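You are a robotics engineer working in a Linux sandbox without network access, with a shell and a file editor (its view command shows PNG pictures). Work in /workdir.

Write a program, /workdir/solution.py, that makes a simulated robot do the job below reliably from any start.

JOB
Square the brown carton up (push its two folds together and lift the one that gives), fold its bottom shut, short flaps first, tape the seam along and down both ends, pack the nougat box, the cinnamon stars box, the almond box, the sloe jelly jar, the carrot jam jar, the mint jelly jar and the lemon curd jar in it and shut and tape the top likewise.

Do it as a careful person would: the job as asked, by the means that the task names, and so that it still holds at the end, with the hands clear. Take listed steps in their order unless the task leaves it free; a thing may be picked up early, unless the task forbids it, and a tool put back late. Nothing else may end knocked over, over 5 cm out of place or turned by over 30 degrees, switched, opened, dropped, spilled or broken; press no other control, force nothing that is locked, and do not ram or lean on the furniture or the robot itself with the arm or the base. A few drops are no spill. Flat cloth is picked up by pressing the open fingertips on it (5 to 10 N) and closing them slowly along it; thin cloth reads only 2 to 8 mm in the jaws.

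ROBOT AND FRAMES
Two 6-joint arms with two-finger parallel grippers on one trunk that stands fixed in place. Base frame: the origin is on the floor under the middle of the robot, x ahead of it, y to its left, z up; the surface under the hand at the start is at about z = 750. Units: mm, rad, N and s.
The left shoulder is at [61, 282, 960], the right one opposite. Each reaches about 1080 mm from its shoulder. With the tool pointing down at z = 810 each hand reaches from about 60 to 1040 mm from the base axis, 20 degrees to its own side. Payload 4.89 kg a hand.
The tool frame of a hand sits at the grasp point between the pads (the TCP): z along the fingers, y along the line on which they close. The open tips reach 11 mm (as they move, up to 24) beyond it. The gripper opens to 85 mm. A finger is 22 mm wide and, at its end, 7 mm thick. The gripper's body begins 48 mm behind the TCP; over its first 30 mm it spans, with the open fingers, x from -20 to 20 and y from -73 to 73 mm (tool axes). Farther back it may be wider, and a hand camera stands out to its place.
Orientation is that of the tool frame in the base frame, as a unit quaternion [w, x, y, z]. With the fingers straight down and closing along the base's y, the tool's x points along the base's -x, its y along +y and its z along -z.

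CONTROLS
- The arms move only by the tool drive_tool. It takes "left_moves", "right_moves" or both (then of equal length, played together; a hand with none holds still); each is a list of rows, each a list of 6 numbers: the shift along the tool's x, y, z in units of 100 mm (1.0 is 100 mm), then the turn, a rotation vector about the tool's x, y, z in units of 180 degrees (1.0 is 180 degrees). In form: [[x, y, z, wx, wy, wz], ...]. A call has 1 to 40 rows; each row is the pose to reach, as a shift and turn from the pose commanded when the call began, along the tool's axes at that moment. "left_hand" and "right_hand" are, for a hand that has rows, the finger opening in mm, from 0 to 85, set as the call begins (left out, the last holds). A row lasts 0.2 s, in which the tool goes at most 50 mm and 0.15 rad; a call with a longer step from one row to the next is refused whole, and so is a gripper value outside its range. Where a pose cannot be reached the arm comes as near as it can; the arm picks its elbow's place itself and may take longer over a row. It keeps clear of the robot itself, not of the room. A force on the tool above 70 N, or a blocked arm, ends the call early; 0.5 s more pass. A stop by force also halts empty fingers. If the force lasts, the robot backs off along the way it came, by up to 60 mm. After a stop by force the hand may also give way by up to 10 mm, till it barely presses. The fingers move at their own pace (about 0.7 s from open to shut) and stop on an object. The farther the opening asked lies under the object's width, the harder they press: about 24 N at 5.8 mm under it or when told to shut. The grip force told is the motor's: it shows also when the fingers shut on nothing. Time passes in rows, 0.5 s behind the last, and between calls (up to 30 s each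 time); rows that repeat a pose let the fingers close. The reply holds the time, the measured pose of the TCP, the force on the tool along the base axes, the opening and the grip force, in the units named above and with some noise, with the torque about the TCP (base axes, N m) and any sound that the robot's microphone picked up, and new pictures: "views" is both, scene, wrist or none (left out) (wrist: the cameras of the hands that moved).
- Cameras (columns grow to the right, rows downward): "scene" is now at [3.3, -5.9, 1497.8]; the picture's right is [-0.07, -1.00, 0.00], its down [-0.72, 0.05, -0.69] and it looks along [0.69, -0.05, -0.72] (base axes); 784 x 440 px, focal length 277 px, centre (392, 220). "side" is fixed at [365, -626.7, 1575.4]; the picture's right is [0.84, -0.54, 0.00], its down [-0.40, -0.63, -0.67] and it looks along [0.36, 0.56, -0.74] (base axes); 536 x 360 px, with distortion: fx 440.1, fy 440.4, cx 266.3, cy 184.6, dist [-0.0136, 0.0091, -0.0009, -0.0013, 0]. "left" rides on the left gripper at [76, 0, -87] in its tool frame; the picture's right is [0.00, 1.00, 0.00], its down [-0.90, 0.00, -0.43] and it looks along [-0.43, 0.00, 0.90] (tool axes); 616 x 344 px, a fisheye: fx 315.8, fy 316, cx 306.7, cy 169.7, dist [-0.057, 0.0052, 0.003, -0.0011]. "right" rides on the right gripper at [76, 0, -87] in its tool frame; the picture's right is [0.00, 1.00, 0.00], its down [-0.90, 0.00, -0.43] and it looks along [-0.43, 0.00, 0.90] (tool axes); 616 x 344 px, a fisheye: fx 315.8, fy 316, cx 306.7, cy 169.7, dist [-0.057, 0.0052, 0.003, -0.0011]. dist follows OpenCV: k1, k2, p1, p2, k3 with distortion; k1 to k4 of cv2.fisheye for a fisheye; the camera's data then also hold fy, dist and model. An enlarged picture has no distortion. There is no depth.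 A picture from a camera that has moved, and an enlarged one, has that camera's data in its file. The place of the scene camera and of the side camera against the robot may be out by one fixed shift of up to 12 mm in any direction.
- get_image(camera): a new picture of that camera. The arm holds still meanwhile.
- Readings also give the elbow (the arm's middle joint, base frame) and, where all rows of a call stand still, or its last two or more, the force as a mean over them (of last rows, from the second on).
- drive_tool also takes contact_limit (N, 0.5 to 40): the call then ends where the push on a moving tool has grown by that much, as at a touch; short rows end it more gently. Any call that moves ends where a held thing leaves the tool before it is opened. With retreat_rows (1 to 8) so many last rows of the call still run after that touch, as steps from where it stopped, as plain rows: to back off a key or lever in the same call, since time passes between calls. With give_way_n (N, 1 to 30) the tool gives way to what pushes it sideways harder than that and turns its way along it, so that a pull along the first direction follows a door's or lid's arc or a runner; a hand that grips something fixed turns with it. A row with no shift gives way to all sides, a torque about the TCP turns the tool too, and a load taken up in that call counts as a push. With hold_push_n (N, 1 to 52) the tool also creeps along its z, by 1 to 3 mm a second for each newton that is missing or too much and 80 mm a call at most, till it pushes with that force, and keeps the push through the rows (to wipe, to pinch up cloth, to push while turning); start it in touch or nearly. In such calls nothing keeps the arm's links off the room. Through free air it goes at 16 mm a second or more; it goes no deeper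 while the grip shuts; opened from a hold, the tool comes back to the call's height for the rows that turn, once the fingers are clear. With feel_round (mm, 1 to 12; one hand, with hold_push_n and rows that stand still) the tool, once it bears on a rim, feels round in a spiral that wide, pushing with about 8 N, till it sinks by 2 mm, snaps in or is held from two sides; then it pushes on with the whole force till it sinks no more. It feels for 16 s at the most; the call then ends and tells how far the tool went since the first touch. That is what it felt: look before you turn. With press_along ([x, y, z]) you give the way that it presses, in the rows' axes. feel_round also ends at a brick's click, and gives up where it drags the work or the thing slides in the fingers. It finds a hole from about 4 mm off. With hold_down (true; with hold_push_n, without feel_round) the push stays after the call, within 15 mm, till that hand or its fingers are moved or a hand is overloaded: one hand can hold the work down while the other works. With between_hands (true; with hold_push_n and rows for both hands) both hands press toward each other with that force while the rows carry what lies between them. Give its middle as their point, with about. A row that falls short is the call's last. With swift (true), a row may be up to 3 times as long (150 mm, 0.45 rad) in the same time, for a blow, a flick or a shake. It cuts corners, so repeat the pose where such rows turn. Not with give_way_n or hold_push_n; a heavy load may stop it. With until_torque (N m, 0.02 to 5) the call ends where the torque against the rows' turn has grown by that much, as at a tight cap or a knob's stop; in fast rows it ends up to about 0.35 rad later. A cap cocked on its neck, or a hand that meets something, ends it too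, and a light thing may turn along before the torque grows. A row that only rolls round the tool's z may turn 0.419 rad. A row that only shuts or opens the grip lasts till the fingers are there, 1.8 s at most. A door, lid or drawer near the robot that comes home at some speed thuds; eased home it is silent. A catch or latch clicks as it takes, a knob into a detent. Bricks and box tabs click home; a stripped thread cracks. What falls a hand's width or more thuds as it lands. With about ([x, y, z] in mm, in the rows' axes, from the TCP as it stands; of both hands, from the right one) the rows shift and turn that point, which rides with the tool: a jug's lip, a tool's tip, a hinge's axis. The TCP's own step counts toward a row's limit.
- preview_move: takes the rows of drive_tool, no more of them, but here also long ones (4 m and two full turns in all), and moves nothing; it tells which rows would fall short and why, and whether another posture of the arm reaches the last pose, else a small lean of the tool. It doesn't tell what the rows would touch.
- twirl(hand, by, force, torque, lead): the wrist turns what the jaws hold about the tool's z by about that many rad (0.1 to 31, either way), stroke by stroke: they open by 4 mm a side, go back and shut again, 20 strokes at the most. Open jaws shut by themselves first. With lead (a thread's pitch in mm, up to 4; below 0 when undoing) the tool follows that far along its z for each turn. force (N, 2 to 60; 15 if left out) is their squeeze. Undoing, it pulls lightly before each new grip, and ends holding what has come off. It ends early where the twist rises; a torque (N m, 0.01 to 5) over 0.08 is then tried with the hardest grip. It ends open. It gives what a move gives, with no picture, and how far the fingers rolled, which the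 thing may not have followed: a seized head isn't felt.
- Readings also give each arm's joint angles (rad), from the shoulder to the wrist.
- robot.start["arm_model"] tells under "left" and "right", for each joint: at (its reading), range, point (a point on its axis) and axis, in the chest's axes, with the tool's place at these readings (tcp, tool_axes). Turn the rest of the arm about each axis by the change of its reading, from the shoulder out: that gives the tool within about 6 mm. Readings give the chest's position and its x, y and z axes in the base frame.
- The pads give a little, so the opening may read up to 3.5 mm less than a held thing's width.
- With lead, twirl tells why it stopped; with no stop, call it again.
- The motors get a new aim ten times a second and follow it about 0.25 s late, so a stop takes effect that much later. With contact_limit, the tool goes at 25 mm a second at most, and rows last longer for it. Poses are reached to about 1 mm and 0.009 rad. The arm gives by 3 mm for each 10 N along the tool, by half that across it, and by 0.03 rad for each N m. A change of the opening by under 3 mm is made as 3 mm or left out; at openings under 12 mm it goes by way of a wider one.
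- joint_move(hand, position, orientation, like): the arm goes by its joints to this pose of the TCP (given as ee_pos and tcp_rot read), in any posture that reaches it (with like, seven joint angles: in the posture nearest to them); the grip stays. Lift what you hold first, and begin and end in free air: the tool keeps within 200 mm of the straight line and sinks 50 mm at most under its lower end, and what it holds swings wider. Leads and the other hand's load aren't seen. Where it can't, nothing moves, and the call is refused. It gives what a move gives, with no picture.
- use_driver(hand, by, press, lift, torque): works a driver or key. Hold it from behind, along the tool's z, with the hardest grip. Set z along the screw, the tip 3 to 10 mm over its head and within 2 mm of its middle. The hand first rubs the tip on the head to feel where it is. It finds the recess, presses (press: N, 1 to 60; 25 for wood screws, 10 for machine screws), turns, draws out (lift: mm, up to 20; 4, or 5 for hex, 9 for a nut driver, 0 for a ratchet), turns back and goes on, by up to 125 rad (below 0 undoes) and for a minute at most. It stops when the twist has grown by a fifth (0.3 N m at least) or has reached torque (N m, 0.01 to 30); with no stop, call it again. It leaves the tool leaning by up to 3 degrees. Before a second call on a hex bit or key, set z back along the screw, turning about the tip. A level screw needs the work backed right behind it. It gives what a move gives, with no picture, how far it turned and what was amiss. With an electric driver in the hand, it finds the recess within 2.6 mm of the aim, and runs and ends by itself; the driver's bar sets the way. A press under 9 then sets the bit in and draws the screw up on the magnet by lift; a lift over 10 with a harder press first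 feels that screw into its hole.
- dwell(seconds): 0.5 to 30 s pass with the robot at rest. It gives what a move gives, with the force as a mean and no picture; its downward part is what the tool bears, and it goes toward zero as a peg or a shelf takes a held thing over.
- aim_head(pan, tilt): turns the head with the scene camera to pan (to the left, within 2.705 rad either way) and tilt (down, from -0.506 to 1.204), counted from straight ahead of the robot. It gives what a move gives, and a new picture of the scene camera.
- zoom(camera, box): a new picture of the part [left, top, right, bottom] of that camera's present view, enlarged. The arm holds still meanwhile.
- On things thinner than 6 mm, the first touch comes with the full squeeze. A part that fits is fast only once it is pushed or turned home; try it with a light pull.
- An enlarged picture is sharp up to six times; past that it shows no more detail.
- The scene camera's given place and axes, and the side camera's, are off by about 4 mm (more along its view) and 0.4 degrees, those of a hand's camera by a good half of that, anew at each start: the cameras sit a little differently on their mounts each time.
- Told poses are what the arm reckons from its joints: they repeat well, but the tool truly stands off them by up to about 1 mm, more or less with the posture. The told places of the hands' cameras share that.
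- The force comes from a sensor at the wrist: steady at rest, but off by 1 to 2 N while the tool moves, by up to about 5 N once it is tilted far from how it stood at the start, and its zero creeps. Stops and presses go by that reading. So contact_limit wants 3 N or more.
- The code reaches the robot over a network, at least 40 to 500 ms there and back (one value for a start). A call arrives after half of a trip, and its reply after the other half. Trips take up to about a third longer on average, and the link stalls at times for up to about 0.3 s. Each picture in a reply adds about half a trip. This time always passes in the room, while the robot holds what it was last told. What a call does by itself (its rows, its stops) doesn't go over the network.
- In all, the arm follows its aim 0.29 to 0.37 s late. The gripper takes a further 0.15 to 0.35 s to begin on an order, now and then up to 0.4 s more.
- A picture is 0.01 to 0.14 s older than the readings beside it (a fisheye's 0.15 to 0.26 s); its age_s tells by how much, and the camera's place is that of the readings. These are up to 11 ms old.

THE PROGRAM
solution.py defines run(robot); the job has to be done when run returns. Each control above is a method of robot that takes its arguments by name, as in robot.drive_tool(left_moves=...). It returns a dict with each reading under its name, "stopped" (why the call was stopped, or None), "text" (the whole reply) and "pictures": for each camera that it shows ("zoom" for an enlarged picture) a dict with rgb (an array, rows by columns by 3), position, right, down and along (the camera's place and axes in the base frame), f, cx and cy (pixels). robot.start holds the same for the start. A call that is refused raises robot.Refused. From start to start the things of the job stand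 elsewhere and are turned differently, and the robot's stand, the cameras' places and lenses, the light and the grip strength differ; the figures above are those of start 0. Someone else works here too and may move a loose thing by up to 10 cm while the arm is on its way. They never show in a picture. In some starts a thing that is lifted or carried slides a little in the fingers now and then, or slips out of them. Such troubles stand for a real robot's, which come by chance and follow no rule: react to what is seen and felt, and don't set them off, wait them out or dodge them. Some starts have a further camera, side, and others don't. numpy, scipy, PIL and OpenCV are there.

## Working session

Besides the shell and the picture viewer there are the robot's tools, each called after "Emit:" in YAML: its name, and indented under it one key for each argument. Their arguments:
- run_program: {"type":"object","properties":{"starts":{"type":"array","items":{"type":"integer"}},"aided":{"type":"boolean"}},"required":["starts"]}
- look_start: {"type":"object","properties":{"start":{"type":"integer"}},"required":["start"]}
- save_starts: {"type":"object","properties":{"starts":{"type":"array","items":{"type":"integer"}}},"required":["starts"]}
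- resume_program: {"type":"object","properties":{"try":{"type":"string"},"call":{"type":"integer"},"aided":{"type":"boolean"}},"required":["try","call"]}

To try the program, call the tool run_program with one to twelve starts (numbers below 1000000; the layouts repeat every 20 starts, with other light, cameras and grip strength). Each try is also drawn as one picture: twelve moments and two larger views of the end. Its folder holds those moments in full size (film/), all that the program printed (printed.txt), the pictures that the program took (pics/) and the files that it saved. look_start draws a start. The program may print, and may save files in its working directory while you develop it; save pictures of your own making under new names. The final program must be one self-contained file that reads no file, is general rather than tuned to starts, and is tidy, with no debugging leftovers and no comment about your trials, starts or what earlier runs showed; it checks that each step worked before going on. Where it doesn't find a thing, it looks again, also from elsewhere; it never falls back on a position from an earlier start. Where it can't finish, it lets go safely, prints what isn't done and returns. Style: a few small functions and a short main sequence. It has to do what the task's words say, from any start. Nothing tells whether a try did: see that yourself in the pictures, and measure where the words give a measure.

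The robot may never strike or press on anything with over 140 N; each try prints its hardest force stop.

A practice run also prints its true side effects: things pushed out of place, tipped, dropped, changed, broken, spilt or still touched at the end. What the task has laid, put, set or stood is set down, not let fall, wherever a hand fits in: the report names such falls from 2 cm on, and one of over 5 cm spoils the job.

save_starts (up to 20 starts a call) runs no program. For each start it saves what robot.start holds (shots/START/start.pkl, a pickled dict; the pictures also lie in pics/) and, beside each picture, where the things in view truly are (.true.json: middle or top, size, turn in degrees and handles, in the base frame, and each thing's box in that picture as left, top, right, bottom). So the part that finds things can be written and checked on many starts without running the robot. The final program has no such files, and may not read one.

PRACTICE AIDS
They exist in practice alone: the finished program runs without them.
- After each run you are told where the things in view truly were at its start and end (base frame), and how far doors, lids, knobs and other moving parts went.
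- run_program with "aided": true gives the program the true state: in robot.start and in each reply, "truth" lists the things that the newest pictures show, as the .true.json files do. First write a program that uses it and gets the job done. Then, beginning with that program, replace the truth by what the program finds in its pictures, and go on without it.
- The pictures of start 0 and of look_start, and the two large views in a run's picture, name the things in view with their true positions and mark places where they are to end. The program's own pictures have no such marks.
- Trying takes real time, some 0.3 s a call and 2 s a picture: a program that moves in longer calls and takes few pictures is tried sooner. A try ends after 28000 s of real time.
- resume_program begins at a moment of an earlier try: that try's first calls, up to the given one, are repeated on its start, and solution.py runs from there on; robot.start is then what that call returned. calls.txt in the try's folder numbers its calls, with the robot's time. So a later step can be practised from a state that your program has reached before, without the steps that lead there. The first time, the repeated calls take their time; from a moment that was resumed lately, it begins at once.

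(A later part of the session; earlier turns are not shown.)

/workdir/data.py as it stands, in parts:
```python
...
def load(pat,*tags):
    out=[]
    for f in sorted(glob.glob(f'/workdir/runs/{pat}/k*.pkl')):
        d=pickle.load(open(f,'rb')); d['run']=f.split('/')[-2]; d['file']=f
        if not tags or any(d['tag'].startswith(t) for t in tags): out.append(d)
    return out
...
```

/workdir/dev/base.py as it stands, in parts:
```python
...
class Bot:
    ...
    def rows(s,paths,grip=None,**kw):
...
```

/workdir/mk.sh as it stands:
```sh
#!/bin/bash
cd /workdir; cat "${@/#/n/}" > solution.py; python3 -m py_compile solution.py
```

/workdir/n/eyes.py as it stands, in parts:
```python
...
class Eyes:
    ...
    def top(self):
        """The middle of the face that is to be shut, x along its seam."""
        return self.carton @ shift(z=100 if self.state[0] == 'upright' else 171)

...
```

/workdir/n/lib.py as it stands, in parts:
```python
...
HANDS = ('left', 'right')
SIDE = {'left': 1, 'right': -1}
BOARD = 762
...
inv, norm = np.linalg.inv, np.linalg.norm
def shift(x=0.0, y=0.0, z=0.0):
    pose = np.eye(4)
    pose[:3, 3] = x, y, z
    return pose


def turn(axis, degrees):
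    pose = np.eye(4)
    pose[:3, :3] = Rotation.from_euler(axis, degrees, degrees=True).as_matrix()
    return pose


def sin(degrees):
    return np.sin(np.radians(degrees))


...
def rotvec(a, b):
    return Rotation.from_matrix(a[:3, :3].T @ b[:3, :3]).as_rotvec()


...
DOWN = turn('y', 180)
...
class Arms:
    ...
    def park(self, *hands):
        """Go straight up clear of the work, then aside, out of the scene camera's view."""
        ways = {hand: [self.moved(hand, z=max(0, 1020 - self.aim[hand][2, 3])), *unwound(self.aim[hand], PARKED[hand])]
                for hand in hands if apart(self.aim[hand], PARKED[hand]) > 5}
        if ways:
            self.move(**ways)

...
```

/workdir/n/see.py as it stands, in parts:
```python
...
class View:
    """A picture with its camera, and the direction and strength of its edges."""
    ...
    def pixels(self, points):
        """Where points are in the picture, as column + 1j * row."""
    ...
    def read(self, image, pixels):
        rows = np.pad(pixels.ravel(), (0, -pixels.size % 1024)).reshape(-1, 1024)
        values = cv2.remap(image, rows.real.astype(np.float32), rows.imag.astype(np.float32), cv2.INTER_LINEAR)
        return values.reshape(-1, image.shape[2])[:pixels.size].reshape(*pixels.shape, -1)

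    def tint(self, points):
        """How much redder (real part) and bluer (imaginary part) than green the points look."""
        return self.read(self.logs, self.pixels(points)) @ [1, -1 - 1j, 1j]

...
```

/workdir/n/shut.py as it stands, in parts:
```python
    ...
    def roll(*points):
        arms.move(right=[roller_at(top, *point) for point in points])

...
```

View /workdir/v/m.png

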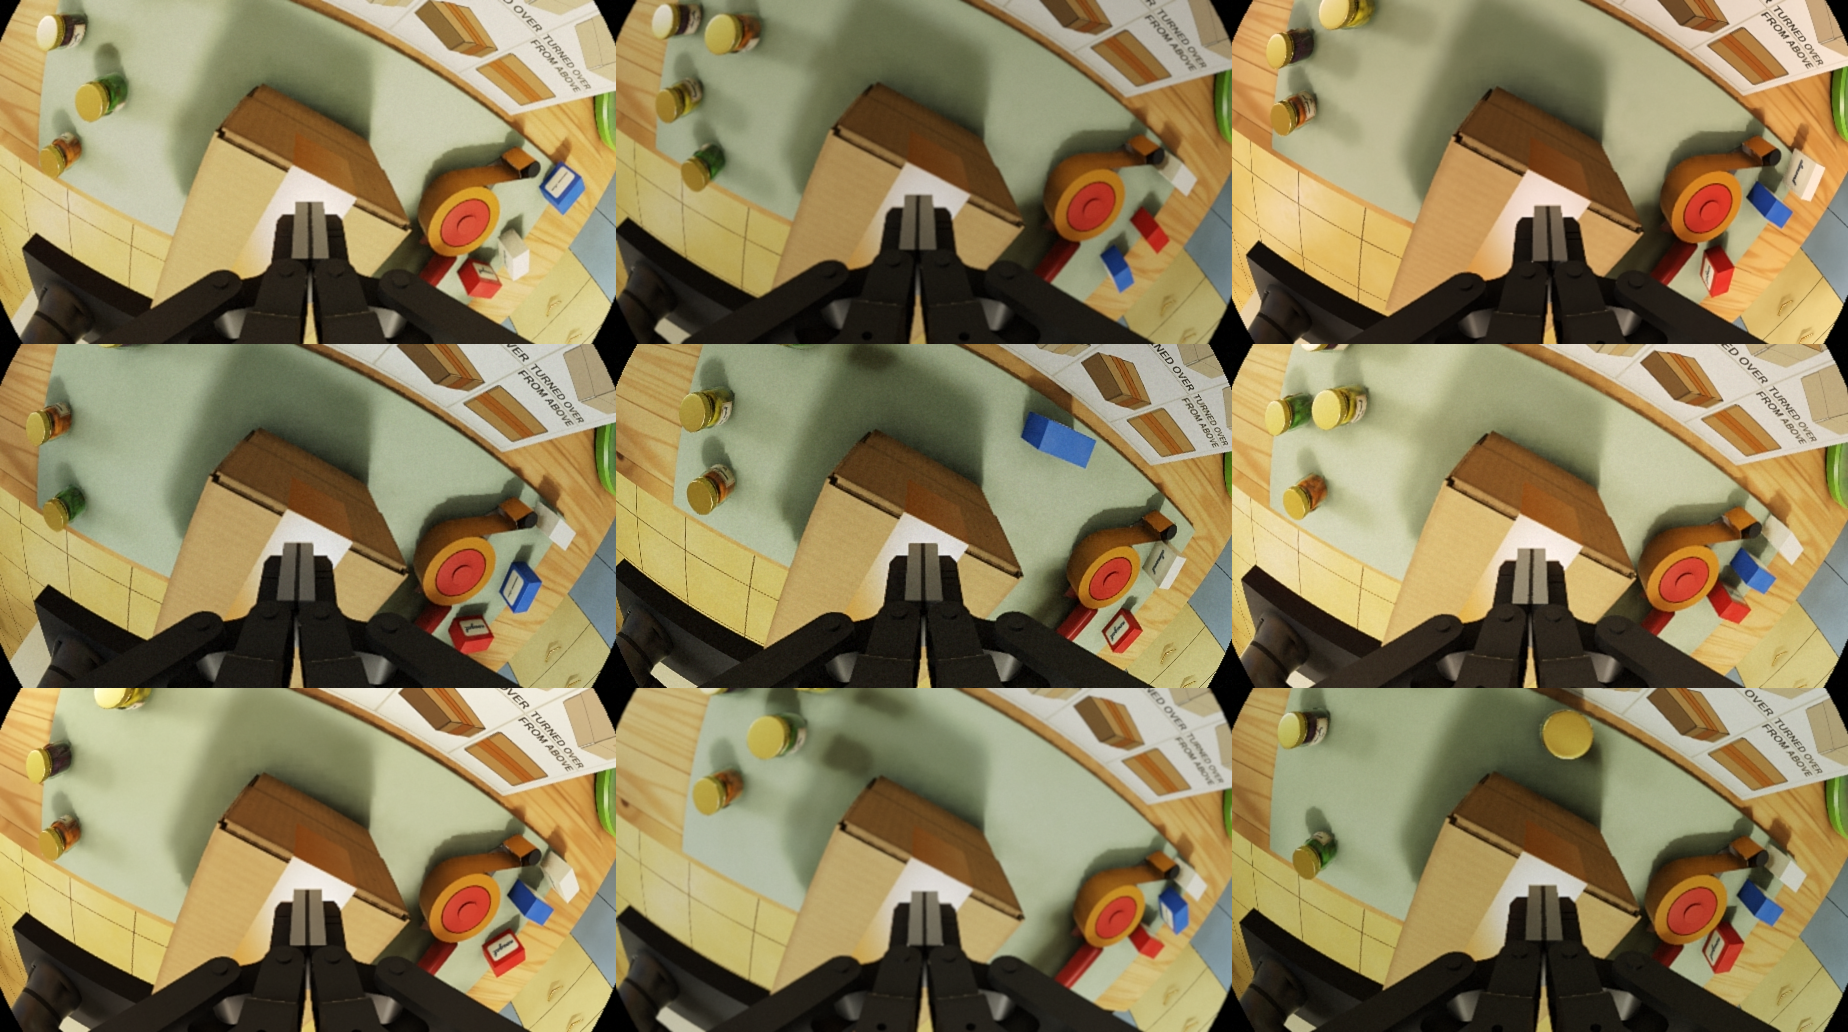

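```bash
cd /workdir; sed -n '72,108p' runs/037_start40/log.txt | cut -c1-200; sed -n '72,94p' runs/037_start42/log.txt | cut -c1-200; sed -n '18,60p' runs/037_start45/log.txt | cut -c1-260
```

```text
  #55 t128 L2 [533.6 49.3 954.8] F[4.7 -0.2 17.7] w57.0 g3.2 
  #56 t131 R12 [789.5 24.3 1075.1] F[1.0 -0.8 -2.1] w22.1 g44.2 
   #56 ~ red tape gun [513.0, -120.0, 1133.0] -> [801.0, 24.0, 1019.0] yaw 178.0 tilt 90
  #57 t132 R4 [769.7 26.3 1076.3] F[7.9 -0.5 -1.8] w22.1 g43.1 ['heard: rip']
   #57 ~ red tape gun [801.0, 24.0, 1019.0] -> [783.0, 26.0, 1021.0] yaw 178.0 tilt 90
  #58 t134 R4 [769.3 26.4 1118.6] F[6.8 -1.1 -2.9] w22.1 g44.3 ['heard: rip']
   #58 ~ red tape gun [783.0, 26.0, 1021.0] -> [783.0, 26.0, 1063.0] yaw -179.0 tilt 90
  #59 t136 R7 [640.6 38.5 1138.1] F[0.6 -1.2 0.1] w22.1 g43.2 ['heard: rip']
   #59 ~ red tape gun [783.0, 26.0, 1063.0] -> [683.0, 36.0, 1094.0] yaw -5.0 tilt 90
  #60 t137 R3 [642.7 37.6 1131.5] F[6.2 -2.0 4.5] w22.1 g44.0 
   #60 ~ red tape gun [683.0, 36.0, 1094.0] -> [687.0, 35.0, 1089.0] yaw -5.0 tilt 90
  #61 t138 R2 [642.8 37.8 1129.1] F[7.0 -1.8 3.7] w22.1 g43.2 
  #62 t140 R2 [642.3 37.3 1128.8] F[5.8 -1.4 6.1] w22.1 g43.9 
  #63 t141 R5 [571.8 43.5 1132.1] F[3.2 -1.4 13.6] w22.4 g43.5 ['heard: rip']
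   #63 ~ red tape gun [687.0, 35.0, 1089.0] -> [617.0, 41.0, 1091.0] yaw -5.0 tilt 89
  #64 t143 L13 [519.2 88.5 985.5] F[1.9 -1.0 -0.7] w0.0 g31.7 ['stopped in row 3 (left hand): the held thing left the tool; the commanded pose is now the measured one']
  #65 t146 L11 [683.0 123.9 988.9] F[0.0 -0.8 0.0] w0.0 g31.5 
  #66 t148 L8 [687.8 67.7 957.6] F[-2.8 -0.1 14.9] w0.0 g34.2 
  #67 t149 L2 [687.8 67.8 957.5] F[-4.0 -0.2 19.8] w0.0 g33.6 
  #68 t153 R16 [335.2 64.4 1066.0] F[-12.7 -0.3 19.3] w22.1 g43.3 ['heard: rip, rip']
   #68 ~ red tape gun [617.0, 41.0, 1091.0] -> [395.0, 60.0, 1052.0] yaw -5.0 tilt 90
  #69 t154 R3 [346.6 63.8 1072.1] F[-20.1 0.2 19.2] w22.1 g43.7 
   #69 ~ red tape gun [395.0, 60.0, 1052.0] -> [405.0, 60.0, 1056.0] yaw -5.0 tilt 90
  #70 t157 R10 [391.6 60.1 1076.7] F[-26.4 2.2 39.9] w28.8 g43.6 
   #70 ~ red tape gun [405.0, 60.0, 1056.0] -> [447.0, 58.0, 1060.0] yaw -7.0 tilt 80
  #71 t158 R3 [411.1 58.0 1090.8] F[-26.5 2.5 49.0] w27.5 g43.4 
   #71 ~ red tape gun [447.0, 58.0, 1060.0] -> [462.0, 56.0, 1069.0] yaw -9.0 tilt 81
  #72 t160 R2 [370.9 62.6 1065.1] F[0.6 -1.7 -1.9] w22.1 g43.5 
   #72 ~ red tape gun [462.0, 56.0, 1069.0] -> [418.0, 57.0, 1035.0] yaw -10.0 tilt 88
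  #73 t162 L8 [627.9 257.9 1099.5] F[-0.8 0.1 0.5] w0.0 g31.5 R8 [378.7 -57.4 1109.8] F[1.1 -0.7 -1.3] w22.1 g43.5 ['heard: snap']
   #73 ~ red tape gun [418.0, 57.0, 1035.0] -> [426.0, -62.0, 1080.0] yaw -9.0 tilt 88
  #74 t168 R25 [624.2 -224.3 803.1] F[0.4 -2.4 -2.8] w22.1 g43.9 
   #74 ~ red tape gun [426.0, -62.0, 1080.0] -> [677.0, -204.0, 807.0] yaw 3.0 tilt 6
  #75 t170 R3 [624.2 -224.2 803.6] F[0.0 -2.7 0.9] w44.5 g0.1 
   #75 ~ red tape gun [677.0, -204.0, 807.0] -> [679.0, -206.0, 791.0] yaw 1.0 tilt 0
  #76 t171 R4 [574.7 -224.3 971.2] F[0.4 -2.2 0.7] w44.5 g0.0 
   carton True bottom up (90, 90, 90, 90) [646.9 34.7 -1.0 90.4] err [-1.2 0.2 -1.0 0.5] q37/34 | lb90 Kb90 fb90 rb90
  #56 t131 L2 [458.1 97.3 953.8] F[-0.8 0.2 17.8] w57.6 g3.3 
  #57 t134 R12 [713.9 70.2 1074.4] F[1.7 -0.6 -2.6] w22.1 g31.7 
   #57 ~ red tape gun [438.0, -70.0, 1134.0] -> [726.0, 71.0, 1018.0] yaw 167.0 tilt 91
  #58 t136 R4 [694.8 71.9 1075.4] F[8.4 -1.0 -2.0] w22.1 g31.7 
   #58 ~ red tape gun [726.0, 71.0, 1018.0] -> [710.0, 72.0, 1020.0] yaw 162.0 tilt 91
  #59 t138 R4 [694.8 72.0 1118.2] F[6.7 -0.5 -3.5] w22.1 g31.7 ['heard: rip']
   #59 ~ red tape gun [710.0, 72.0, 1020.0] -> [710.0, 72.0, 1062.0] yaw 168.0 tilt 90
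  #60 t140 R7 [566.1 85.9 1137.5] F[1.9 -1.9 -2.0] w22.1 g31.6 
   #60 ~ red tape gun [710.0, 72.0, 1062.0] -> [608.0, 83.0, 1097.0] yaw -5.0 tilt 90
  #61 t141 R3 [565.2 85.7 1132.5] F[0.7 -1.4 8.9] w22.1 g31.8 ['heard: rip']
   #61 ~ red tape gun [608.0, 83.0, 1097.0] -> [608.0, 83.0, 1093.0] yaw -5.0 tilt 90
  #62 t142 R2 [566.0 85.9 1132.8] F[2.4 -1.3 4.4] w22.1 g31.6 
  #63 t144 R5 [496.3 92.7 1132.4] F[2.8 -2.3 4.6] w22.1 g31.2 ['heard: rip']
   #63 ~ red tape gun [608.0, 83.0, 1093.0] -> [539.0, 89.0, 1093.0] yaw -5.0 tilt 90
  #64 t146 L13 [443.9 131.5 985.3] F[-0.7 -1.1 0.7] w0.0 g25.9 ['stopped in row 3 (left hand): the held thing left the tool; the commanded pose is now the measured one']
  #65 t149 L11 [609.1 170.8 988.8] F[-1.1 -0.7 -1.7] w0.0 g25.7 
  #66 t151 L8 [613.2 115.1 957.4] F[-3.5 -0.4 11.5] w0.0 g21.6 
  #67 t152 L2 [613.7 115.3 957.2] F[-4.6 -1.0 21.4] w0.0 g21.6 
  #68 t156 R16 [263.3 116.3 1067.4] F[2.4 -2.2 -1.5] w22.1 g31.7 ['heard: snap, rip']
   #68 ~ red tape gun [539.0, 89.0, 1093.0] -> [319.0, 112.0, 1051.0] yaw -5.0 tilt 90
  #69 t157 R3 [275.3 114.6 1064.7] F[-5.3 -1.3 -1.7] w22.1 g32.0 ['heard: rip']
   #69 ~ red tape gun [319.0, 112.0, 1051.0] -> [330.0, 110.0, 1046.0] yaw -5.0 tilt 90
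  #70 t160 R10 [321.0 110.2 1056.2] F[-5.9 -1.4 -1.8] w22.1 g32.0 ['heard: rip, snap']
  #14 t23 L21 [539.4 359.7 1130.3] F[-0.3 0.0 -0.4] w65.3 g0.1 R21 [539.4 -320.1 1130.1] F[-0.3 0.6 1.2] w65.3 g0.1 
   top carrot scene q45 [509.5 287.4 826.0] err [-0.5 -0.6 carro]
   top tape g scene q52 [591.8 -241.0 815.0] err [-4.1 1.9 y-0.5]
   offsets left [-4.4 -1.2 1.9] right [-1.6 -0.9 -2.5] 0.3 -3.9 1.9 yaw 0.26
== find the things #15 t23 w128
   carton True lying (0, 0, 0, 0) [556.9 14.2 -0.0 2.1] err [1.9 -0.3 -0.0 0.1] q31 | 
   top tape g scene q53 [594.9 -243.1 815.0] err [-1.0 -0.2 y-0.3]
   top sloe j scene q45 [510.0 286.3 826.0] err [-0.0 -1.7 carro]
   top carrot scene q40 [602.7 262.6 826.0] err [2.7 -0.4 mint ]
   top mint j scene q42 [688.3 287.1 826.0] err [2.3 0.1 sloe ]
   top lemon  scene q42 [710.0 149.0 826.0] err [-1.0 -1.0 lemon]
   top nougat scene q36 [517.4 -407.3 822.0] err [-4.6 0.7 y3.1]
   top cinnam scene q40 [633.3 -401.2 822.0] err [-2.7 1.8 y-1.3]
   top almond scene q47 [717.3 -379.2 822.0] err [-1.7 0.8 y-0.9]
== square the carton up #17 t23 w138
  #18 t28 L6 [536.0 206.0 897.9] F[-0.5 0.3 0.2] w0.0 g28.4 R6 [536.5 -178.1 898.0] F[0.0 -0.3 0.4] w0.0 g28.3 
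   carton True lying (0, 0, 0, 0) [558.8 13.6 0.2 0.4] err [3.8 -0.9 0.2 -1.6] q31/31 | 
  #20 t32 L11 [538.1 200.9 788.5] F[-0.1 31.5 1.2] w0.0 g24.2 R11 [539.3 -173.7 788.4] F[0.5 -31.9 3.0] w0.0 g25.0 
  #21 t38 L25 [538.3 153.7 799.2] F[1.6 0.8 -0.3] w0.0 g25.5 R25 [538.7 -77.4 931.2] F[-1.0 -2.9 3.4] w0.0 g25.0 
  #22 t40 R8 [538.9 -218.4 868.5] F[0.3 -0.6 0.6] w0.0 g28.4 
  #23 t42 L3 [517.8 173.3 888.6] F[1.4 -1.3 1.8] w0.0 g28.3 R3 [519.1 -244.2 948.2] F[-0.9 -0.7 0.8] w0.0 g28.3 
   carton True lying (0, 0, 0, 0) [558.0 -31.9 -0.2 33.4] err [3.0 -1.7 -0.2 -1.9] q37/12 | 
== stand it bottom up #24 t42 w305
   carton True lying (0, 0, 0, 0) [557.8 -32.1 -0.2 33.6] err [2.8 -1.9 -0.2 -1.7] q36/10 | 
  #26 t49 L23 [414.2 63.6 814.7] F[-4.1 -0.3 -0.8] w38.1 g0.1 R23 [412.1 -147.0 811.8] F[3.1 1.0 1.4] w38.1 g0.1 ["right hand out of reach, approached as far as the arm can: row 19 (row 19: the arm would meet the robot's body; short by 16.0 mm and 0.035 rad)"]
Trouble: a pose was out of reach
  #27 t51 L3 [414.2 63.7 814.6] F[-4.2 -0.4 -1.3] w47.9 g0.0 R3 [412.0 -147.0 811.4] F[2.7 0.8 1.4] w47.9 g0.1 
  #28 t52 L1 [402.7 40.9 830.0] F[-4.3 0.0 -1.7] w47.9 g0.0 R1 [411.3 -148.7 813.4] F[1.4 1.0 1.0] w47.9 g0.1 ["right hand out of reach, approached as far as the arm can: row 1 (row 1: the arm would meet the robot's body; short by 28.0 mm and 0.0 rad)"]
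  #29 t53 L16 [410.8 42.9 869.2] F[-4.7 0.1 -1.5] w47.9 g0.1 R16 [410.7 -149.1 848.2] F[2.0 0.5 1.0] w47.9 g0.1 ["right hand out of reach, approached as far as the arm can: row 1 (row 1: the arm would meet the robot's body; short by 6.0 mm and 0.0 rad)"]
   carton NOT FOUND ['15', '6', '16', '14']
Trouble: the carton was not found
  #32 t58 L3 [411.1 42.7 868.9] F[-4.4 -0.2 -1.4] w58.0 g0.0 R3 [411.0 -149.2 848.1] F[2.3 1.1 0.6] w58.0 g0.0 
  #33 t59 L1 [399.4 20.0 884.6] F[-4.2 0.2 -1.2] w58.0 g0.1 R1 [411.0 -149.2 848.1] F[2.4 0.5 0.9] w58.0 g0.0 ["right hand out of reach, approached as far as the arm can: row 1 (row 1: the arm would meet the robot's body; short by 30.0 mm and 0.0 rad)"]
  #34 t60 L15 [399.3 19.8 884.5] F[-4.1 0.4 -1.4] w58.0 g0.0 R15 [411.1 -149.1 848.0] F[2.3 0.7 1.3] w58.0 g0.0 ["right hand out of reach, approached as far as the arm can: row 1 (row 1: the arm would meet the robot's body; short by 43.0 mm and 0.0 rad)"]
   carton NOT FOUND ['15', '8', '18', '18']
Trouble: the carton was not found
  #37 t66 L3 [399.3 19.8 884.5] F[-3.6 0.3 -1.6] w68.0 g0.1 R3 [411.1 -149.1 848.0] F[2.3 0.7 1.2] w68.0 g0.1 
  #38 t67 L1 [387.4 -3.1 899.3] F[-4.1 0.1 -1.2] w68.0 g0.0 R1 [411.0 -149.0 848.1] F[2.5 0.8 1.4] w68.0 g0.1 ["right hand out of reach, approached as far as the arm can: row 1 (row 1: the arm would meet the robot's body; short by 30.0 mm and 0.0 rad)"]
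  #39 t68 L15 [387.5 -2.9 899.2] F[-3.8 0.0 -1.2] w68.0 g0.0 R15 [411.1 -149.0 848.0] F[2.3 0.9 1.2] w68.0 g0.0 ["right hand out of reach, approached as far as the arm can: row 1 (row 1: the arm would meet the robot's body; short by 43.0 mm and 0.0 rad)"]
Not done: stand it bottom up; fold the bottom shut; tape the bottom; turn the carton over; open the top; pack the nougat box; pack the cinnamon stars box; pack the almond box; pack the sloe jelly jar; pack the carrot jam jar; pack the mint jelly jar; pack the 
END w465
```

```bash
cd /workdir; cat n/pv3.py; grep -rh -o "the force on the tool changed by as much.\{0,200\}" runs/*/printed.txt runs/*/log.txt dev n 2>/dev/null | sort | uniq -c | sort -rn | head -5; grep -h "out of reach" runs/03[3-6]*/log.txt | cut -c1-330 | head -20; grep -n -A8 "def hold_behind" old2/shut.py
```

```text
def run(robot):
    home = Arms(robot).aim
    def pinch(hand, frame, angle, back, rise, slope, pitch):
        side = SIDE[hand]; along = {'left': 2, 'right': -14}[hand] + rise
        return frame @ shift(-103 - back, 105 * side) @ turn('x', 90 - angle) @ shift(0, 2 * side, along) @ turn('y', slope * back - pitch) @ DOWN
    for o in ((-100, -50), (-110, -60), (-55, -112), (-65, -122), (-110, 13), (-110, 100)):
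        res = []
        for angle in (33, 38):
          for slope, pitch in ((.3, 45), (.45, 45), (.6, 45), (.45, 40)):
            tube = shift(655 + o[0], 79 + o[1] - 72.5 * cos(angle), 766 + 72.5 * sin(angle)); rows = {}
            for h in HANDS:
                p = pinch(h, tube, angle, 0, 0, slope, pitch)
                s = shift(p[0, 3] - 60, p[1, 3] + 70, 930) @ turn('z', -45) @ turn('y', -30) @ DOWN if h == 'left' else shift(p[0, 3] - 55, p[1, 3] - 50, 930) @ turn('y', -25) @ turn('z', 45) @ DOWN
                rows[h] = [s] + [pinch(h, tube, angle, b, r, slope, pitch) for b, r in ((42, 25), (40, 10), (26, 6), (12, 2), (0, 0))]
            t = robot.preview_move(**{h + '_moves': [[*map(float, (inv(home[h]) @ e)[:3, 3] / 100), *map(float, rotvec(home[h], e) / np.pi)] for e in rows[h]] for h in HANDS})['text']
            res.append('ok' if 'every row' in t else '/'.join(m[0][0] + m[1].replace(' ', '') + ':' + m[2] for m in re.findall(r'(\w+) hand would fall short: row ([\d, ]+).*?short by (\d+)', t)))
        print(o, res)
     54 the force on the tool changed by as much as was asked; the commanded pose now lies on the row's line, as far along as the tool got"]
     11 the force on the tool changed by as much as was asked; the commanded pose now lies on the row's line, as far along as t"]
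      9 the force on the tool changed by as much as was asked; the commanded pose now lies on the row's line, as far along as th"]
      7 the force on the tool changed by as much as was asked; the commanded pose now lies on the row's line, as far along as the tool got
      1 the force on the tool changed by as much.*', 'TOUCH', x)[:200] for x in l['text'].split('\n') if not x.startswith(('stops so far', 'left_', 'right_', 'time', 'chest', 'head', 'left joints', 'right joints'))]
  #66 t136 L15 [848.7 19.8 981.5] F[-0.7 -0.5 0.0] w77.3 g0.1 ['left hand out of reach, approached as far as the arm can: row 12 (row 12: joint 3 at its end (1 is at the shoulder); short by 26.0 mm and 0.0 rad)']
Trouble: a pose was out of reach
  #68 t138 L1 [847.7 21.2 991.2] F[-0.2 -0.5 0.0] w85.1 g0.0 R1 [540.2 -319.9 1160.2] F[-1.1 -0.3 0.5] w84.4 g0.0 ['left hand out of reach, approached as far as the arm can: row 1 (row 1: joint 3 at its end (1 is at the shoulder); short by 21.0 mm and 0.0 rad)']
  #70 t142 L8 [849.4 20.9 981.2] F[-0.4 0.1 -0.4] w77.3 g0.1 ['left hand out of reach, approached as far as the arm can: row 5 (row 5: joint 3 at its end (1 is at the shoulder); short by 25.0 mm and 0.0 rad)']
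Trouble: a pose was out of reach
  #72 t145 L1 [847.3 21.2 990.5] F[-0.3 -0.4 -0.3] w85.1 g0.0 R1 [540.3 -320.1 1159.9] F[-0.9 0.5 1.1] w84.4 g0.0 ['left hand out of reach, approached as far as the arm can: row 1 (row 1: joint 3 at its end (1 is at the shoulder); short by 21.0 mm and 0.0 rad)']
  #74 t148 L8 [849.5 21.4 982.4] F[-0.6 0.0 0.0] w77.3 g0.0 ['left hand out of reach, approached as far as the arm can: row 5 (row 5: joint 3 at its end (1 is at the shoulder); short by 25.0 mm and 0.0 rad)']
Trouble: a pose was out of reach
  #76 t151 L1 [847.8 22.6 990.9] F[-0.3 -0.1 -0.1] w85.1 g0.0 R1 [540.7 -320.1 1159.5] F[-0.8 -0.5 0.3] w84.4 g0.1 ['left hand out of reach, approached as far as the arm can: row 1 (row 1: joint 3 at its end (1 is at the shoulder); short by 21.0 mm and 0.0 rad)']
  #41 t84 L24 [419.2 116.3 801.6] F[-4.9 4.5 6.8] w37.4 g0.1 R24 [430.7 -83.5 799.0] F[-4.7 -4.4 12.5] w38.1 g0.1 ["left hand out of reach, approached as far as the arm can: row 23 (row 23: the arm would meet the robot's body; short by 13.0 mm and 0.122 rad)", 'stops so far: 4, the hardest at 82 N', 'stopped in row 24 (right han
  #46 t98 L24 [422.3 116.0 801.4] F[-6.3 4.6 7.3] w37.1 g0.1 R24 [438.4 -82.2 798.6] F[-4.3 -4.0 11.1] w38.1 g0.1 ["left hand out of reach, approached as far as the arm can: row 23 (row 23: the arm would meet the robot's body; short by 10.0 mm and 0.087 rad)", 'stops so far: 5, the hardest at 82 N', 'stopped in row 24 (right han
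  #28 t55 L26 [464.5 9.5 800.8] F[0.5 3.2 4.3] w37.2 g0.0 R26 [466.0 -182.5 798.7] F[0.9 2.1 6.7] w37.2 g0.1 ['right hand out of reach, approached as far as the arm can: row 26 (row 26: joint 4 at its end (1 is at the shoulder); short by 4.0 mm and 0.052 rad)', 'stops so far: 2, the hardest at 81 N', "stopped in row 26 (left han
  #30 t58 L1 [450.1 -14.9 810.2] F[0.9 0.4 -0.3] w47.6 g0.1 R1 [462.0 -187.4 803.4] F[3.2 1.1 5.9] w46.8 g0.0 ["right hand out of reach, approached as far as the arm can: row 1 (row 1: the arm would meet the robot's body; short by 24.0 mm and 0.0 rad)", 'stops so far: 2, the hardest at 81 N']
  #33 t70 L26 [453.5 1.5 802.5] F[0.2 0.1 2.7] w38.4 g0.0 R26 [469.1 -207.2 800.7] F[0.0 1.0 5.4] w36.8 g0.0 ['left hand out of reach, approached as far as the arm can: row 21 (row 21: the arm would meet the other arm; short by 8.0 mm and 0.07 rad)', 'right hand out of reach, approached as far as the arm can: row 21 (row 21: the
  #38 t84 L26 [450.3 9.9 802.6] F[0.5 1.2 0.4] w38.4 g0.1 R26 [458.7 -198.1 802.8] F[0.4 -1.5 2.1] w38.4 g0.0 ['left hand out of reach, approached as far as the arm can: row 22 (row 22: the arm would meet the other arm; short by 15.0 mm and 0.017 rad)', 'right hand out of reach, approached as far as the arm can: row 22 (row 22: 
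61:def hold_behind(arms, top):
62-    """The left hand gets out of the gun's way and holds the carton down behind it."""
63-    arms.move([top @ shift(-25, 10, 35) @ inv(top) @ arms.aim['left'],
64-               top @ shift(-55, 105, 45) @ turn('z', -45) @ turn('y', -42) @ DOWN @ tip(),
65-               from_side('left', top @ shift(70), 71, 39)], grip={'left': 70})
66-    arms.move([from_side('left', top @ shift(80), 16, up) for up in (25, 17, 11, 7, 3, 2, 2)], grip={'left': 0})
67-    arms.press_down('left', 22)
68-
69-
```

```bash
cd /workdir; ./mk.sh lib.py see.py eyes.py open.py shut.py pack.py main.py; cp solution.py /tmp/sol.py; cat > t_far.py <<'E'
import sys; sys.path.insert(0,'/tmp')
from sol import *
from data import *
for d in load('037_*','tape'):
    if d['cam']!='left': continue
    t=d['known']['brown carton']; top=shift(*t['centre'][:2],BOARD+171)@turn('z',(t['yaw']+90)%180-90)
    P,q,_=d['hand']['left']; R=Rotation.from_quat(np.roll(q,-1)).as_matrix()
    v=View(d['pic'],shift(*R@d['offset']['left']))
    out=[]
    for z in (-14,-30,-42,-52,-62,-80):
        p=np.array([(109,y,z,1) for y in (-9,9,-50,50)])@top.T
        T=v.tint(p[:,:3]); L=v.read(v.logs,v.pixels(p[:,:3]))
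        out.append('%d: %.2f/%.2f'%(z,abs(T[:2]).min()-abs(T[2:]).min(),abs(T[:2]).min()-abs(T[2:]).max()))
    print(d['run'][4:],d['n'],*out,np.round(abs(T),2))
E
python3 t_far.py
```

```text
start42 115 -14: -0.17/-0.38 -30: -0.51/-0.53 -42: -0.58/-0.75 -52: -0.65/-0.78 -62: -0.67/-0.86 -80: -0.64/-0.76 [0.15 0.49 0.9  0.79]
start52 79 -14: -0.36/-0.72 -30: -0.39/-0.74 -42: -0.46/-0.67 -52: -0.51/-0.61 -62: -0.54/-0.57 -80: -0.12/-0.50 [0.22 0.65 0.34 0.72]
start53 80 -14: -0.37/-0.60 -30: -0.38/-0.78 -42: -0.43/-0.69 -52: -0.48/-0.67 -62: -0.52/-0.63 -80: -0.29/-0.51 [0.24 0.63 0.53 0.75]
start53 121 -14: -0.38/-0.41 -30: -0.01/-0.42 -42: -0.25/-0.43 -52: -0.05/-0.44 -62: -0.10/-0.49 -80: -0.15/-0.48 [0.24 0.64 0.39 0.72]
start56 79 -14: -0.14/-0.49 -30: -0.44/-0.69 -42: -0.51/-0.78 -52: -0.52/-0.74 -62: -0.54/-0.69 -80: -0.48/-0.52 [0.19 0.57 0.7  0.67]
start56 119 -14: -0.40/-0.74 -30: -0.45/-0.67 -42: -0.52/-0.86 -52: -0.54/-0.84 -62: -0.53/-0.62 -80: -0.46/-0.56 [0.19 0.61 0.74 0.65]
start57 80 -14: -0.16/-0.54 -30: -0.18/-0.54 -42: -0.13/-0.55 -52: -0.03/-0.56 -62: -0.01/-0.52 -80: -0.01/-0.58 [0.19 0.62 0.2  0.77]
start57 120 -14: -0.22/-0.55 -30: -0.19/-0.55 -42: -0.08/-0.52 -52: -0.02/-0.55 -62: 0.01/-0.54 -80: -0.01/-0.54 [0.19 0.51 0.19 0.73]
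start58 79 -14: -0.13/-0.24 -30: -0.52/-0.63 -42: -0.59/-0.76 -52: -0.59/-0.76 -62: -0.62/-0.81 -80: -0.57/-0.68 [0.22 0.79 0.9  0.79]
start58 120 -14: -0.20/-0.46 -30: -0.49/-0.62 -42: -0.59/-0.77 -52: -0.59/-0.77 -62: -0.60/-0.76 -80: -0.54/-0.66 [0.22 0.74 0.88 0.76]
start63 81 -14: -0.41/-0.71 -30: -0.47/-0.66 -42: -0.54/-0.79 -52: -0.58/-0.82 -62: -0.59/-0.76 -80: -0.56/-0.62 [0.21 0.59 0.83 0.77]
start71 81 -14: -0.19/-0.55 -30: -0.17/-0.56 -42: -0.07/-0.54 -52: -0.02/-0.55 -62: -0.01/-0.55 -80: -0.02/-0.54 [0.17 0.33 0.19 0.71]
start75 80 -14: -0.15/-0.41 -30: -0.42/-0.56 -42: -0.54/-0.66 -52: -0.56/-0.86 -62: -0.59/-0.88 -80: -0.54/-0.64 [0.22 0.45 0.86 0.76]
start75 122 -14: -0.32/-0.59 -30: -0.45/-0.62 -42: -0.50/-0.70 -52: -0.55/-0.86 -62: -0.55/-0.88 -80: -0.55/-0.59 [0.22 0.61 0.81 0.76]
start79 79 -14: -0.23/-0.33 -30: -0.56/-0.61 -42: -0.63/-0.80 -52: -0.69/-0.79 -62: -0.68/-0.84 -80: -0.67/-0.73 [0.13 0.26 0.86 0.8 ]
```

```bash
cd /workdir; sed -i "s/top=shift(\*t\['centre'\]\[:2\],BOARD+171)@turn('z',(t\['yaw'\]+90)%180-90)/top=shift(*t['centre'][:2],BOARD+171)@turn('z',(t['yaw']+90)%180-90)@shift(0,74.5)/" t_far.py; cat >> t_far.py <<'E'
    p=np.array([(109,y,-22,1) for y in range(-60,61,10)])@top.T
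    print('      ',' '.join('%.2f'%x for x in v.tint(p[:,:3]).real),'|',' '.join('%.2f'%x for x in -v.tint(p[:,:3]).imag))
E
python3 t_far.py
```

```text
start42 115 -14: 0.09/0.07 -30: 0.07/0.06 -42: 0.08/0.06 -52: 0.07/0.05 -62: 0.02/-0.00 -80: -0.00/-0.01 [0.78 0.78 0.78 0.78]
       0.36 0.37 0.37 0.35 0.36 0.40 0.44 0.47 0.54 0.38 0.38 0.38 0.37 | 0.71 0.71 0.72 0.73 0.70 0.79 0.85 0.89 0.97 0.73 0.69 0.73 0.70
start52 79 -14: 0.13/0.11 -30: 0.17/0.12 -42: 0.14/0.12 -52: 0.10/0.09 -62: 0.07/0.04 -80: -0.01/-0.02 [0.72 0.73 0.72 0.73]
       0.37 0.37 0.37 0.36 0.43 0.47 0.49 0.52 0.55 0.37 0.36 0.37 0.38 | 0.62 0.64 0.65 0.66 0.70 0.75 0.79 0.81 0.87 0.65 0.62 0.62 0.65
start53 80 -14: 0.15/0.12 -30: 0.11/0.09 -42: 0.12/0.09 -52: 0.10/0.09 -62: 0.01/0.01 -80: 0.00/-0.01 [0.73 0.73 0.74 0.73]
       0.42 0.43 0.41 0.41 0.47 0.50 0.53 0.56 0.59 0.41 0.41 0.41 0.41 | 0.64 0.66 0.65 0.66 0.67 0.72 0.76 0.82 0.84 0.64 0.63 0.62 0.64
start53 121 -14: 0.13/0.12 -30: 0.10/0.09 -42: 0.11/0.10 -52: 0.10/0.10 -62: 0.02/0.00 -80: -0.02/-0.02 [0.73 0.71 0.73 0.73]
       0.42 0.42 0.41 0.41 0.47 0.50 0.53 0.56 0.58 0.41 0.41 0.41 0.41 | 0.65 0.65 0.65 0.66 0.68 0.73 0.76 0.82 0.84 0.62 0.63 0.62 0.64
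start56 79 -14: 0.18/0.14 -30: 0.11/0.09 -42: 0.12/0.08 -52: 0.11/0.07 -62: 0.05/-0.01 -80: -0.00/-0.01 [0.66 0.67 0.67 0.66]
       0.37 0.36 0.35 0.34 0.41 0.44 0.46 0.50 0.53 0.36 0.37 0.35 0.35 | 0.62 0.59 0.63 0.63 0.65 0.69 0.71 0.82 0.85 0.57 0.58 0.59 0.59
start56 119 -14: 0.18/0.18 -30: 0.14/0.11 -42: 0.19/0.12 -52: 0.15/0.11 -62: 0.02/0.02 -80: -0.01/-0.02 [0.69 0.67 0.69 0.68]
       0.36 0.35 0.35 0.35 0.41 0.47 0.51 0.52 0.55 0.36 0.36 0.34 0.35 | 0.65 0.62 0.62 0.60 0.65 0.72 0.77 0.80 0.83 0.60 0.56 0.57 0.55
start57 80 -14: 0.13/0.12 -30: 0.12/0.09 -42: 0.13/0.11 -52: 0.10/0.08 -62: 0.06/0.04 -80: 0.00/-0.04 [0.73 0.7  0.74 0.7 ]
       0.37 0.36 0.36 0.37 0.42 0.42 0.47 0.50 0.53 0.36 0.36 0.34 0.35 | 0.62 0.64 0.63 0.62 0.65 0.71 0.77 0.82 0.89 0.65 0.63 0.62 0.64
start57 120 -14: 0.13/0.06 -30: 0.07/0.05 -42: 0.08/0.06 -52: 0.08/0.05 -62: 0.02/-0.02 -80: 0.03/-0.02 [0.72 0.72 0.74 0.69]
       0.34 0.37 0.33 0.37 0.41 0.43 0.46 0.50 0.54 0.34 0.36 0.37 0.37 | 0.63 0.64 0.62 0.68 0.65 0.72 0.76 0.79 0.90 0.60 0.60 0.61 0.64
start58 79 -14: 0.17/0.15 -30: 0.15/0.14 -42: 0.13/0.11 -52: 0.10/0.09 -62: 0.08/0.07 -80: -0.01/-0.01 [0.78 0.8  0.78 0.79]
       0.40 0.41 0.40 0.40 0.44 0.46 0.50 0.54 0.57 0.41 0.40 0.41 0.41 | 0.71 0.73 0.69 0.72 0.80 0.83 0.88 0.92 0.94 0.68 0.72 0.69 0.67
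start58 120 -14: 0.12/0.12 -30: 0.12/0.12 -42: 0.13/0.12 -52: 0.11/0.11 -62: 0.03/0.03 -80: -0.02/-0.02 [0.78 0.8  0.8  0.8 ]
       0.40 0.42 0.39 0.39 0.44 0.46 0.49 0.52 0.56 0.41 0.40 0.41 0.42 | 0.70 0.70 0.69 0.72 0.80 0.81 0.83 0.88 0.92 0.70 0.70 0.67 0.71
start63 81 -14: 0.14/0.12 -30: 0.11/0.10 -42: 0.11/0.10 -52: 0.10/0.09 -62: 0.03/0.01 -80: 0.01/0.00 [0.77 0.76 0.76 0.75]
       0.42 0.42 0.43 0.42 0.46 0.50 0.52 0.56 0.59 0.43 0.43 0.42 0.42 | 0.66 0.68 0.66 0.69 0.72 0.77 0.80 0.84 0.90 0.64 0.65 0.66 0.67
start71 81 -14: 0.08/0.07 -30: 0.06/0.05 -42: 0.07/0.05 -52: 0.05/0.05 -62: 0.03/0.00 -80: -0.00/-0.01 [0.71 0.71 0.71 0.72]
       0.34 0.34 0.34 0.33 0.36 0.39 0.42 0.46 0.50 0.35 0.35 0.35 0.34 | 0.63 0.64 0.66 0.65 0.67 0.70 0.72 0.79 0.84 0.64 0.64 0.63 0.63
start75 80 -14: 0.16/0.13 -30: 0.11/0.08 -42: 0.12/0.11 -52: 0.11/0.08 -62: 0.01/-0.01 -80: 0.02/-0.00 [0.77 0.76 0.77 0.74]
       0.39 0.39 0.39 0.38 0.43 0.47 0.51 0.55 0.56 0.39 0.37 0.38 0.37 | 0.69 0.71 0.70 0.69 0.72 0.76 0.87 0.85 0.90 0.67 0.66 0.68 0.65
start75 122 -14: 0.14/0.13 -30: 0.11/0.10 -42: 0.13/0.10 -52: 0.13/0.10 -62: 0.05/0.05 -80: 0.00/0.00 [0.77 0.75 0.75 0.75]
       0.39 0.38 0.38 0.39 0.42 0.47 0.51 0.54 0.56 0.38 0.37 0.36 0.37 | 0.68 0.69 0.69 0.70 0.75 0.81 0.83 0.86 0.92 0.66 0.66 0.67 0.65
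start79 79 -14: 0.12/0.12 -30: 0.09/0.09 -42: 0.12/0.11 -52: 0.05/0.05 -62: 0.02/0.01 -80: 0.02/0.00 [0.81 0.81 0.81 0.79]
       0.38 0.38 0.39 0.39 0.39 0.45 0.48 0.53 0.57 0.41 0.42 0.41 0.41 | 0.68 0.70 0.72 0.71 0.73 0.80 0.84 0.89 0.97 0.72 0.70 0.68 0.70
```

```bash
cd /workdir; cat > n/pv4.py <<'E'
def run(robot):
    arms = Arms(robot); arms.park(*HANDS); home = dict(arms.aim)
    def pinch(hand, frame, angle, back, rise, slope, pitch, roll):
        side = SIDE[hand]; along = {'left': 2, 'right': -14}[hand] + rise
        return frame @ shift(-103 - back, 105 * side) @ turn('x', 90 - angle) @ shift(0, 2 * side, along) @ turn('y', slope * back - pitch) @ turn('x', roll * back) @ DOWN
    def test(x, y, angle, slope, pitch, roll, ways):
        tube = shift(x, y, 766 + 72.5 * sin(angle)); rows = {}
        for h in HANDS:
            p = pinch(h, tube, angle, 0, 0, slope, pitch, roll)
            s = shift(p[0, 3] - 60, p[1, 3] + 70, 930) @ turn('z', -45) @ turn('y', -30) @ DOWN if h == 'left' else shift(p[0, 3] - 55, p[1, 3] - 50, 930) @ turn('y', -25) @ turn('z', 45) @ DOWN
            rows[h] = [s] + [pinch(h, tube, angle, b, r, slope, pitch, roll) for b, r in ways]
        t = robot.preview_move(**{h + '_moves': [[*map(float, (inv(home[h]) @ e)[:3, 3] / 100), *map(float, rotvec(home[h], e) / np.pi)] for e in rows[h]] for h in HANDS})['text']
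        return '' if 'every row' in t else '/'.join(m[0][0] + m[1].replace(' ', '') + ('B' if 'body' in m[2] else 'O' if 'other arm' in m[2] else 'J') for m in re.findall(r'(\w+) hand would fall short: row ([\d, ]+)(.*?)short by', t)) or t[:300]
    W = ((42, 25), (40, 10), (26, 6), (12, 2), (0, 0))
    for name, v in dict(now=(35, .55, 45, 0, W), a30=(30, .55, 45, 0, W), a42=(42, .55, 45, 0, W), s3=(35, .3, 45, 0, W), s8=(35, .8, 45, 0, W), p38=(35, .5, 38, 0, W), roll=(35, .55, 45, -.3, W)).items():
        res = []
        for y in (-95, -60, -32, 0, 20, 60, 115):
            lo, hi, why = 500, 628, ''
            while hi - lo > 4:
                mid = (lo + hi) // 2; w = test(mid, y, *v)
                if w: lo, why = mid, w
                else: hi = mid
            res.append(f'{y}:{hi} {why}')
        print(name, ' | '.join(res))
E
./mk.sh lib.py pv4.py
```

```text
(no output)
```

Emit:
run_program:
  starts: [45]
  aided: true

```text
start 45: the program ran to its end; ended at 24 s after 246 calls; force stops 0; side effects: none; picture: runs/038_start45/film.png
truly, at the start (base frame, mm): brown carton middle [555.0, 87.0, 764.0], turned -90.0 degrees; nougat box middle [522.0, -408.0, 792.0], turned -81.0 degrees; brown carton inside top [513.0, 87.0, 838.0], turned -90.0 degrees; cinnamon stars box middle [636.0, -403.0, 792.0], turned 94.0 degrees; almond box middle [719.0, -380.0, 792.0], turned -90.0 degrees; sloe jelly jar middle [686.0, 287.0, 794.0], turned 40.0 degrees; carrot jam jar middle [510.0, 288.0, 794.0], turned -151.0 degrees; mint jelly jar middle [600.0, 263.0, 794.0], turned 149.0 degrees; lemon curd jar middle [711.0, 150.0, 794.0], turned -177.0 degrees; red tape gun middle [558.0, -254.0, 791.0], turned 3.0 degrees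; brown carton right wall middle [555.0, -90.0, 766.0], turned to 2.0 degrees (shut 90.0, open 0.0); brown carton left wall middle [555.0, 120.0, 770.0], turned to 2.0 degrees (shut 90.0, open 0.0); brown carton left top flap middle [636.0, 120.0, 770.0], turned to 0.0 degrees (shut 90.0, open 0.0); brown carton back wall middle [555.0, -58.0, 773.0], turned to 178.0 degrees (shut 90.0, open 0.0); brown carton right bottom flap middle [474.0, -90.0, 766.0], turned to -0.0 degrees (shut 90.0, open 0.0); brown carton back top flap middle [640.0, -58.0, 773.0], turned to 0.0 degrees (shut 90.0, open 0.0)
truly, at the end (base frame, mm): brown carton middle [555.0, 87.0, 764.0], turned -90.0 degrees; nougat box middle [522.0, -408.0, 792.0], turned -81.0 degrees; brown carton inside top [513.0, 87.0, 838.0], turned -90.0 degrees; cinnamon stars box middle [636.0, -403.0, 792.0], turned 94.0 degrees; almond box middle [719.0, -380.0, 792.0], turned -90.0 degrees; sloe jelly jar middle [686.0, 287.0, 794.0], turned 40.0 degrees; carrot jam jar middle [510.0, 288.0, 794.0], turned -151.0 degrees; mint jelly jar middle [600.0, 263.0, 794.0], turned 149.0 degrees; lemon curd jar middle [711.0, 150.0, 794.0], turned -177.0 degrees; red tape gun middle [558.0, -254.0, 791.0], turned 3.0 degrees; brown carton right wall middle [555.0, -90.0, 766.0], turned to 2.0 degrees (shut 90.0, open 0.0); brown carton left wall middle [555.0, 120.0, 770.0], turned to 2.0 degrees (shut 90.0, open 0.0); brown carton right bottom flap middle [474.0, -90.0, 766.0], turned to -0.0 degrees (shut 90.0, open 0.0); brown carton left bottom flap middle [474.0, 120.0, 770.0], turned to 0.0 degrees (shut 90.0, open 0.0); brown carton left top flap middle [636.0, 120.0, 770.0], turned to 0.0 degrees (shut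 90.0, open 0.0); brown carton back wall middle [555.0, -58.0, 773.0], turned to 178.0 degrees (shut 90.0, open 0.0)
truly, parts that move: brown carton right wall turns from 90 (shut) to 0 (open) degrees: 2 at the start, 2 to 2 on the way, 2 at the end; brown carton left wall turns from 90 (shut) to 0 (open) degrees: 2 at the start, 2 to 2 on the way, 2 at the end; brown carton left top flap turns from 90 (shut) to 0 (open) degrees: 0 at the start, 0 to 0 on the way, 0 at the end; brown carton back wall turns from 90 (shut) to 0 (open) degrees: 178 at the start, 178 to 178 on the way, 178 at the end; brown carton right bottom flap turns from 90 (shut) to 0 (open) degrees: -0 at the start, -0 to -0 on the way, -0 at the end; brown carton back top flap turns from 90 (shut) to 0 (open) degrees: 0 at the start, 0 to 0 on the way, 0 at the end; brown carton left bottom flap turns from 90 (shut) to 0 (open) degrees: 0 at the start, 0 to 0 on the way, 0 at the end
now -95:628 l5,6B | -60:628 l4,5,6B | -32:628 l4,5,6B | 0:628 l4,5,6B | 20:628 l4,5,6B | 60:628 l4,5,6B | 115:556 l4B
a30 -95:628 l4,5,6B | -60:628 l4,5,6B | -32:628 l4,5,6B | 0:628 l3,4,5,6B | 20:628 l3,4,5,6B | 60:628 l2,3,4,5,6B | 115:628 l2,3B
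a42 -95:628 l5,6B | -60:600 l5,6B | -32:572 l5,6B | 0:540 l5,6B | 20:536 r6B | 60:532 r6B | 115:528 r6B
s3 -95:628 l2,3,4,5,6B | -60:628 l2,3,4,5,6B | -32:628 l2,3,4,5,6B | 0:628 l2,3,4B | 20:628 l2,3B | 60:600 l2,3B | 115:536 l2,3B
s8 -95:628 l5,6B | -60:628 l5,6B | -32:628 l5,6B | 0:628 l5,6B | 20:628 l5,6B | 60:616 l5,6B | 115:540 l5,6B
p38 -95:628 l5,6B | -60:628 l5,6B | -32:628 l5,6B | 0:628 l5,6B | 20:628 l5,6B | 60:624 l4B | 115:544 l4,5B
roll -95:628 l5,6B | -60:604 l5,6B | -32:576 l5,6B | 0:544 l5,6B | 20:536 r6B | 60:532 r6B | 115:524 r6B
```

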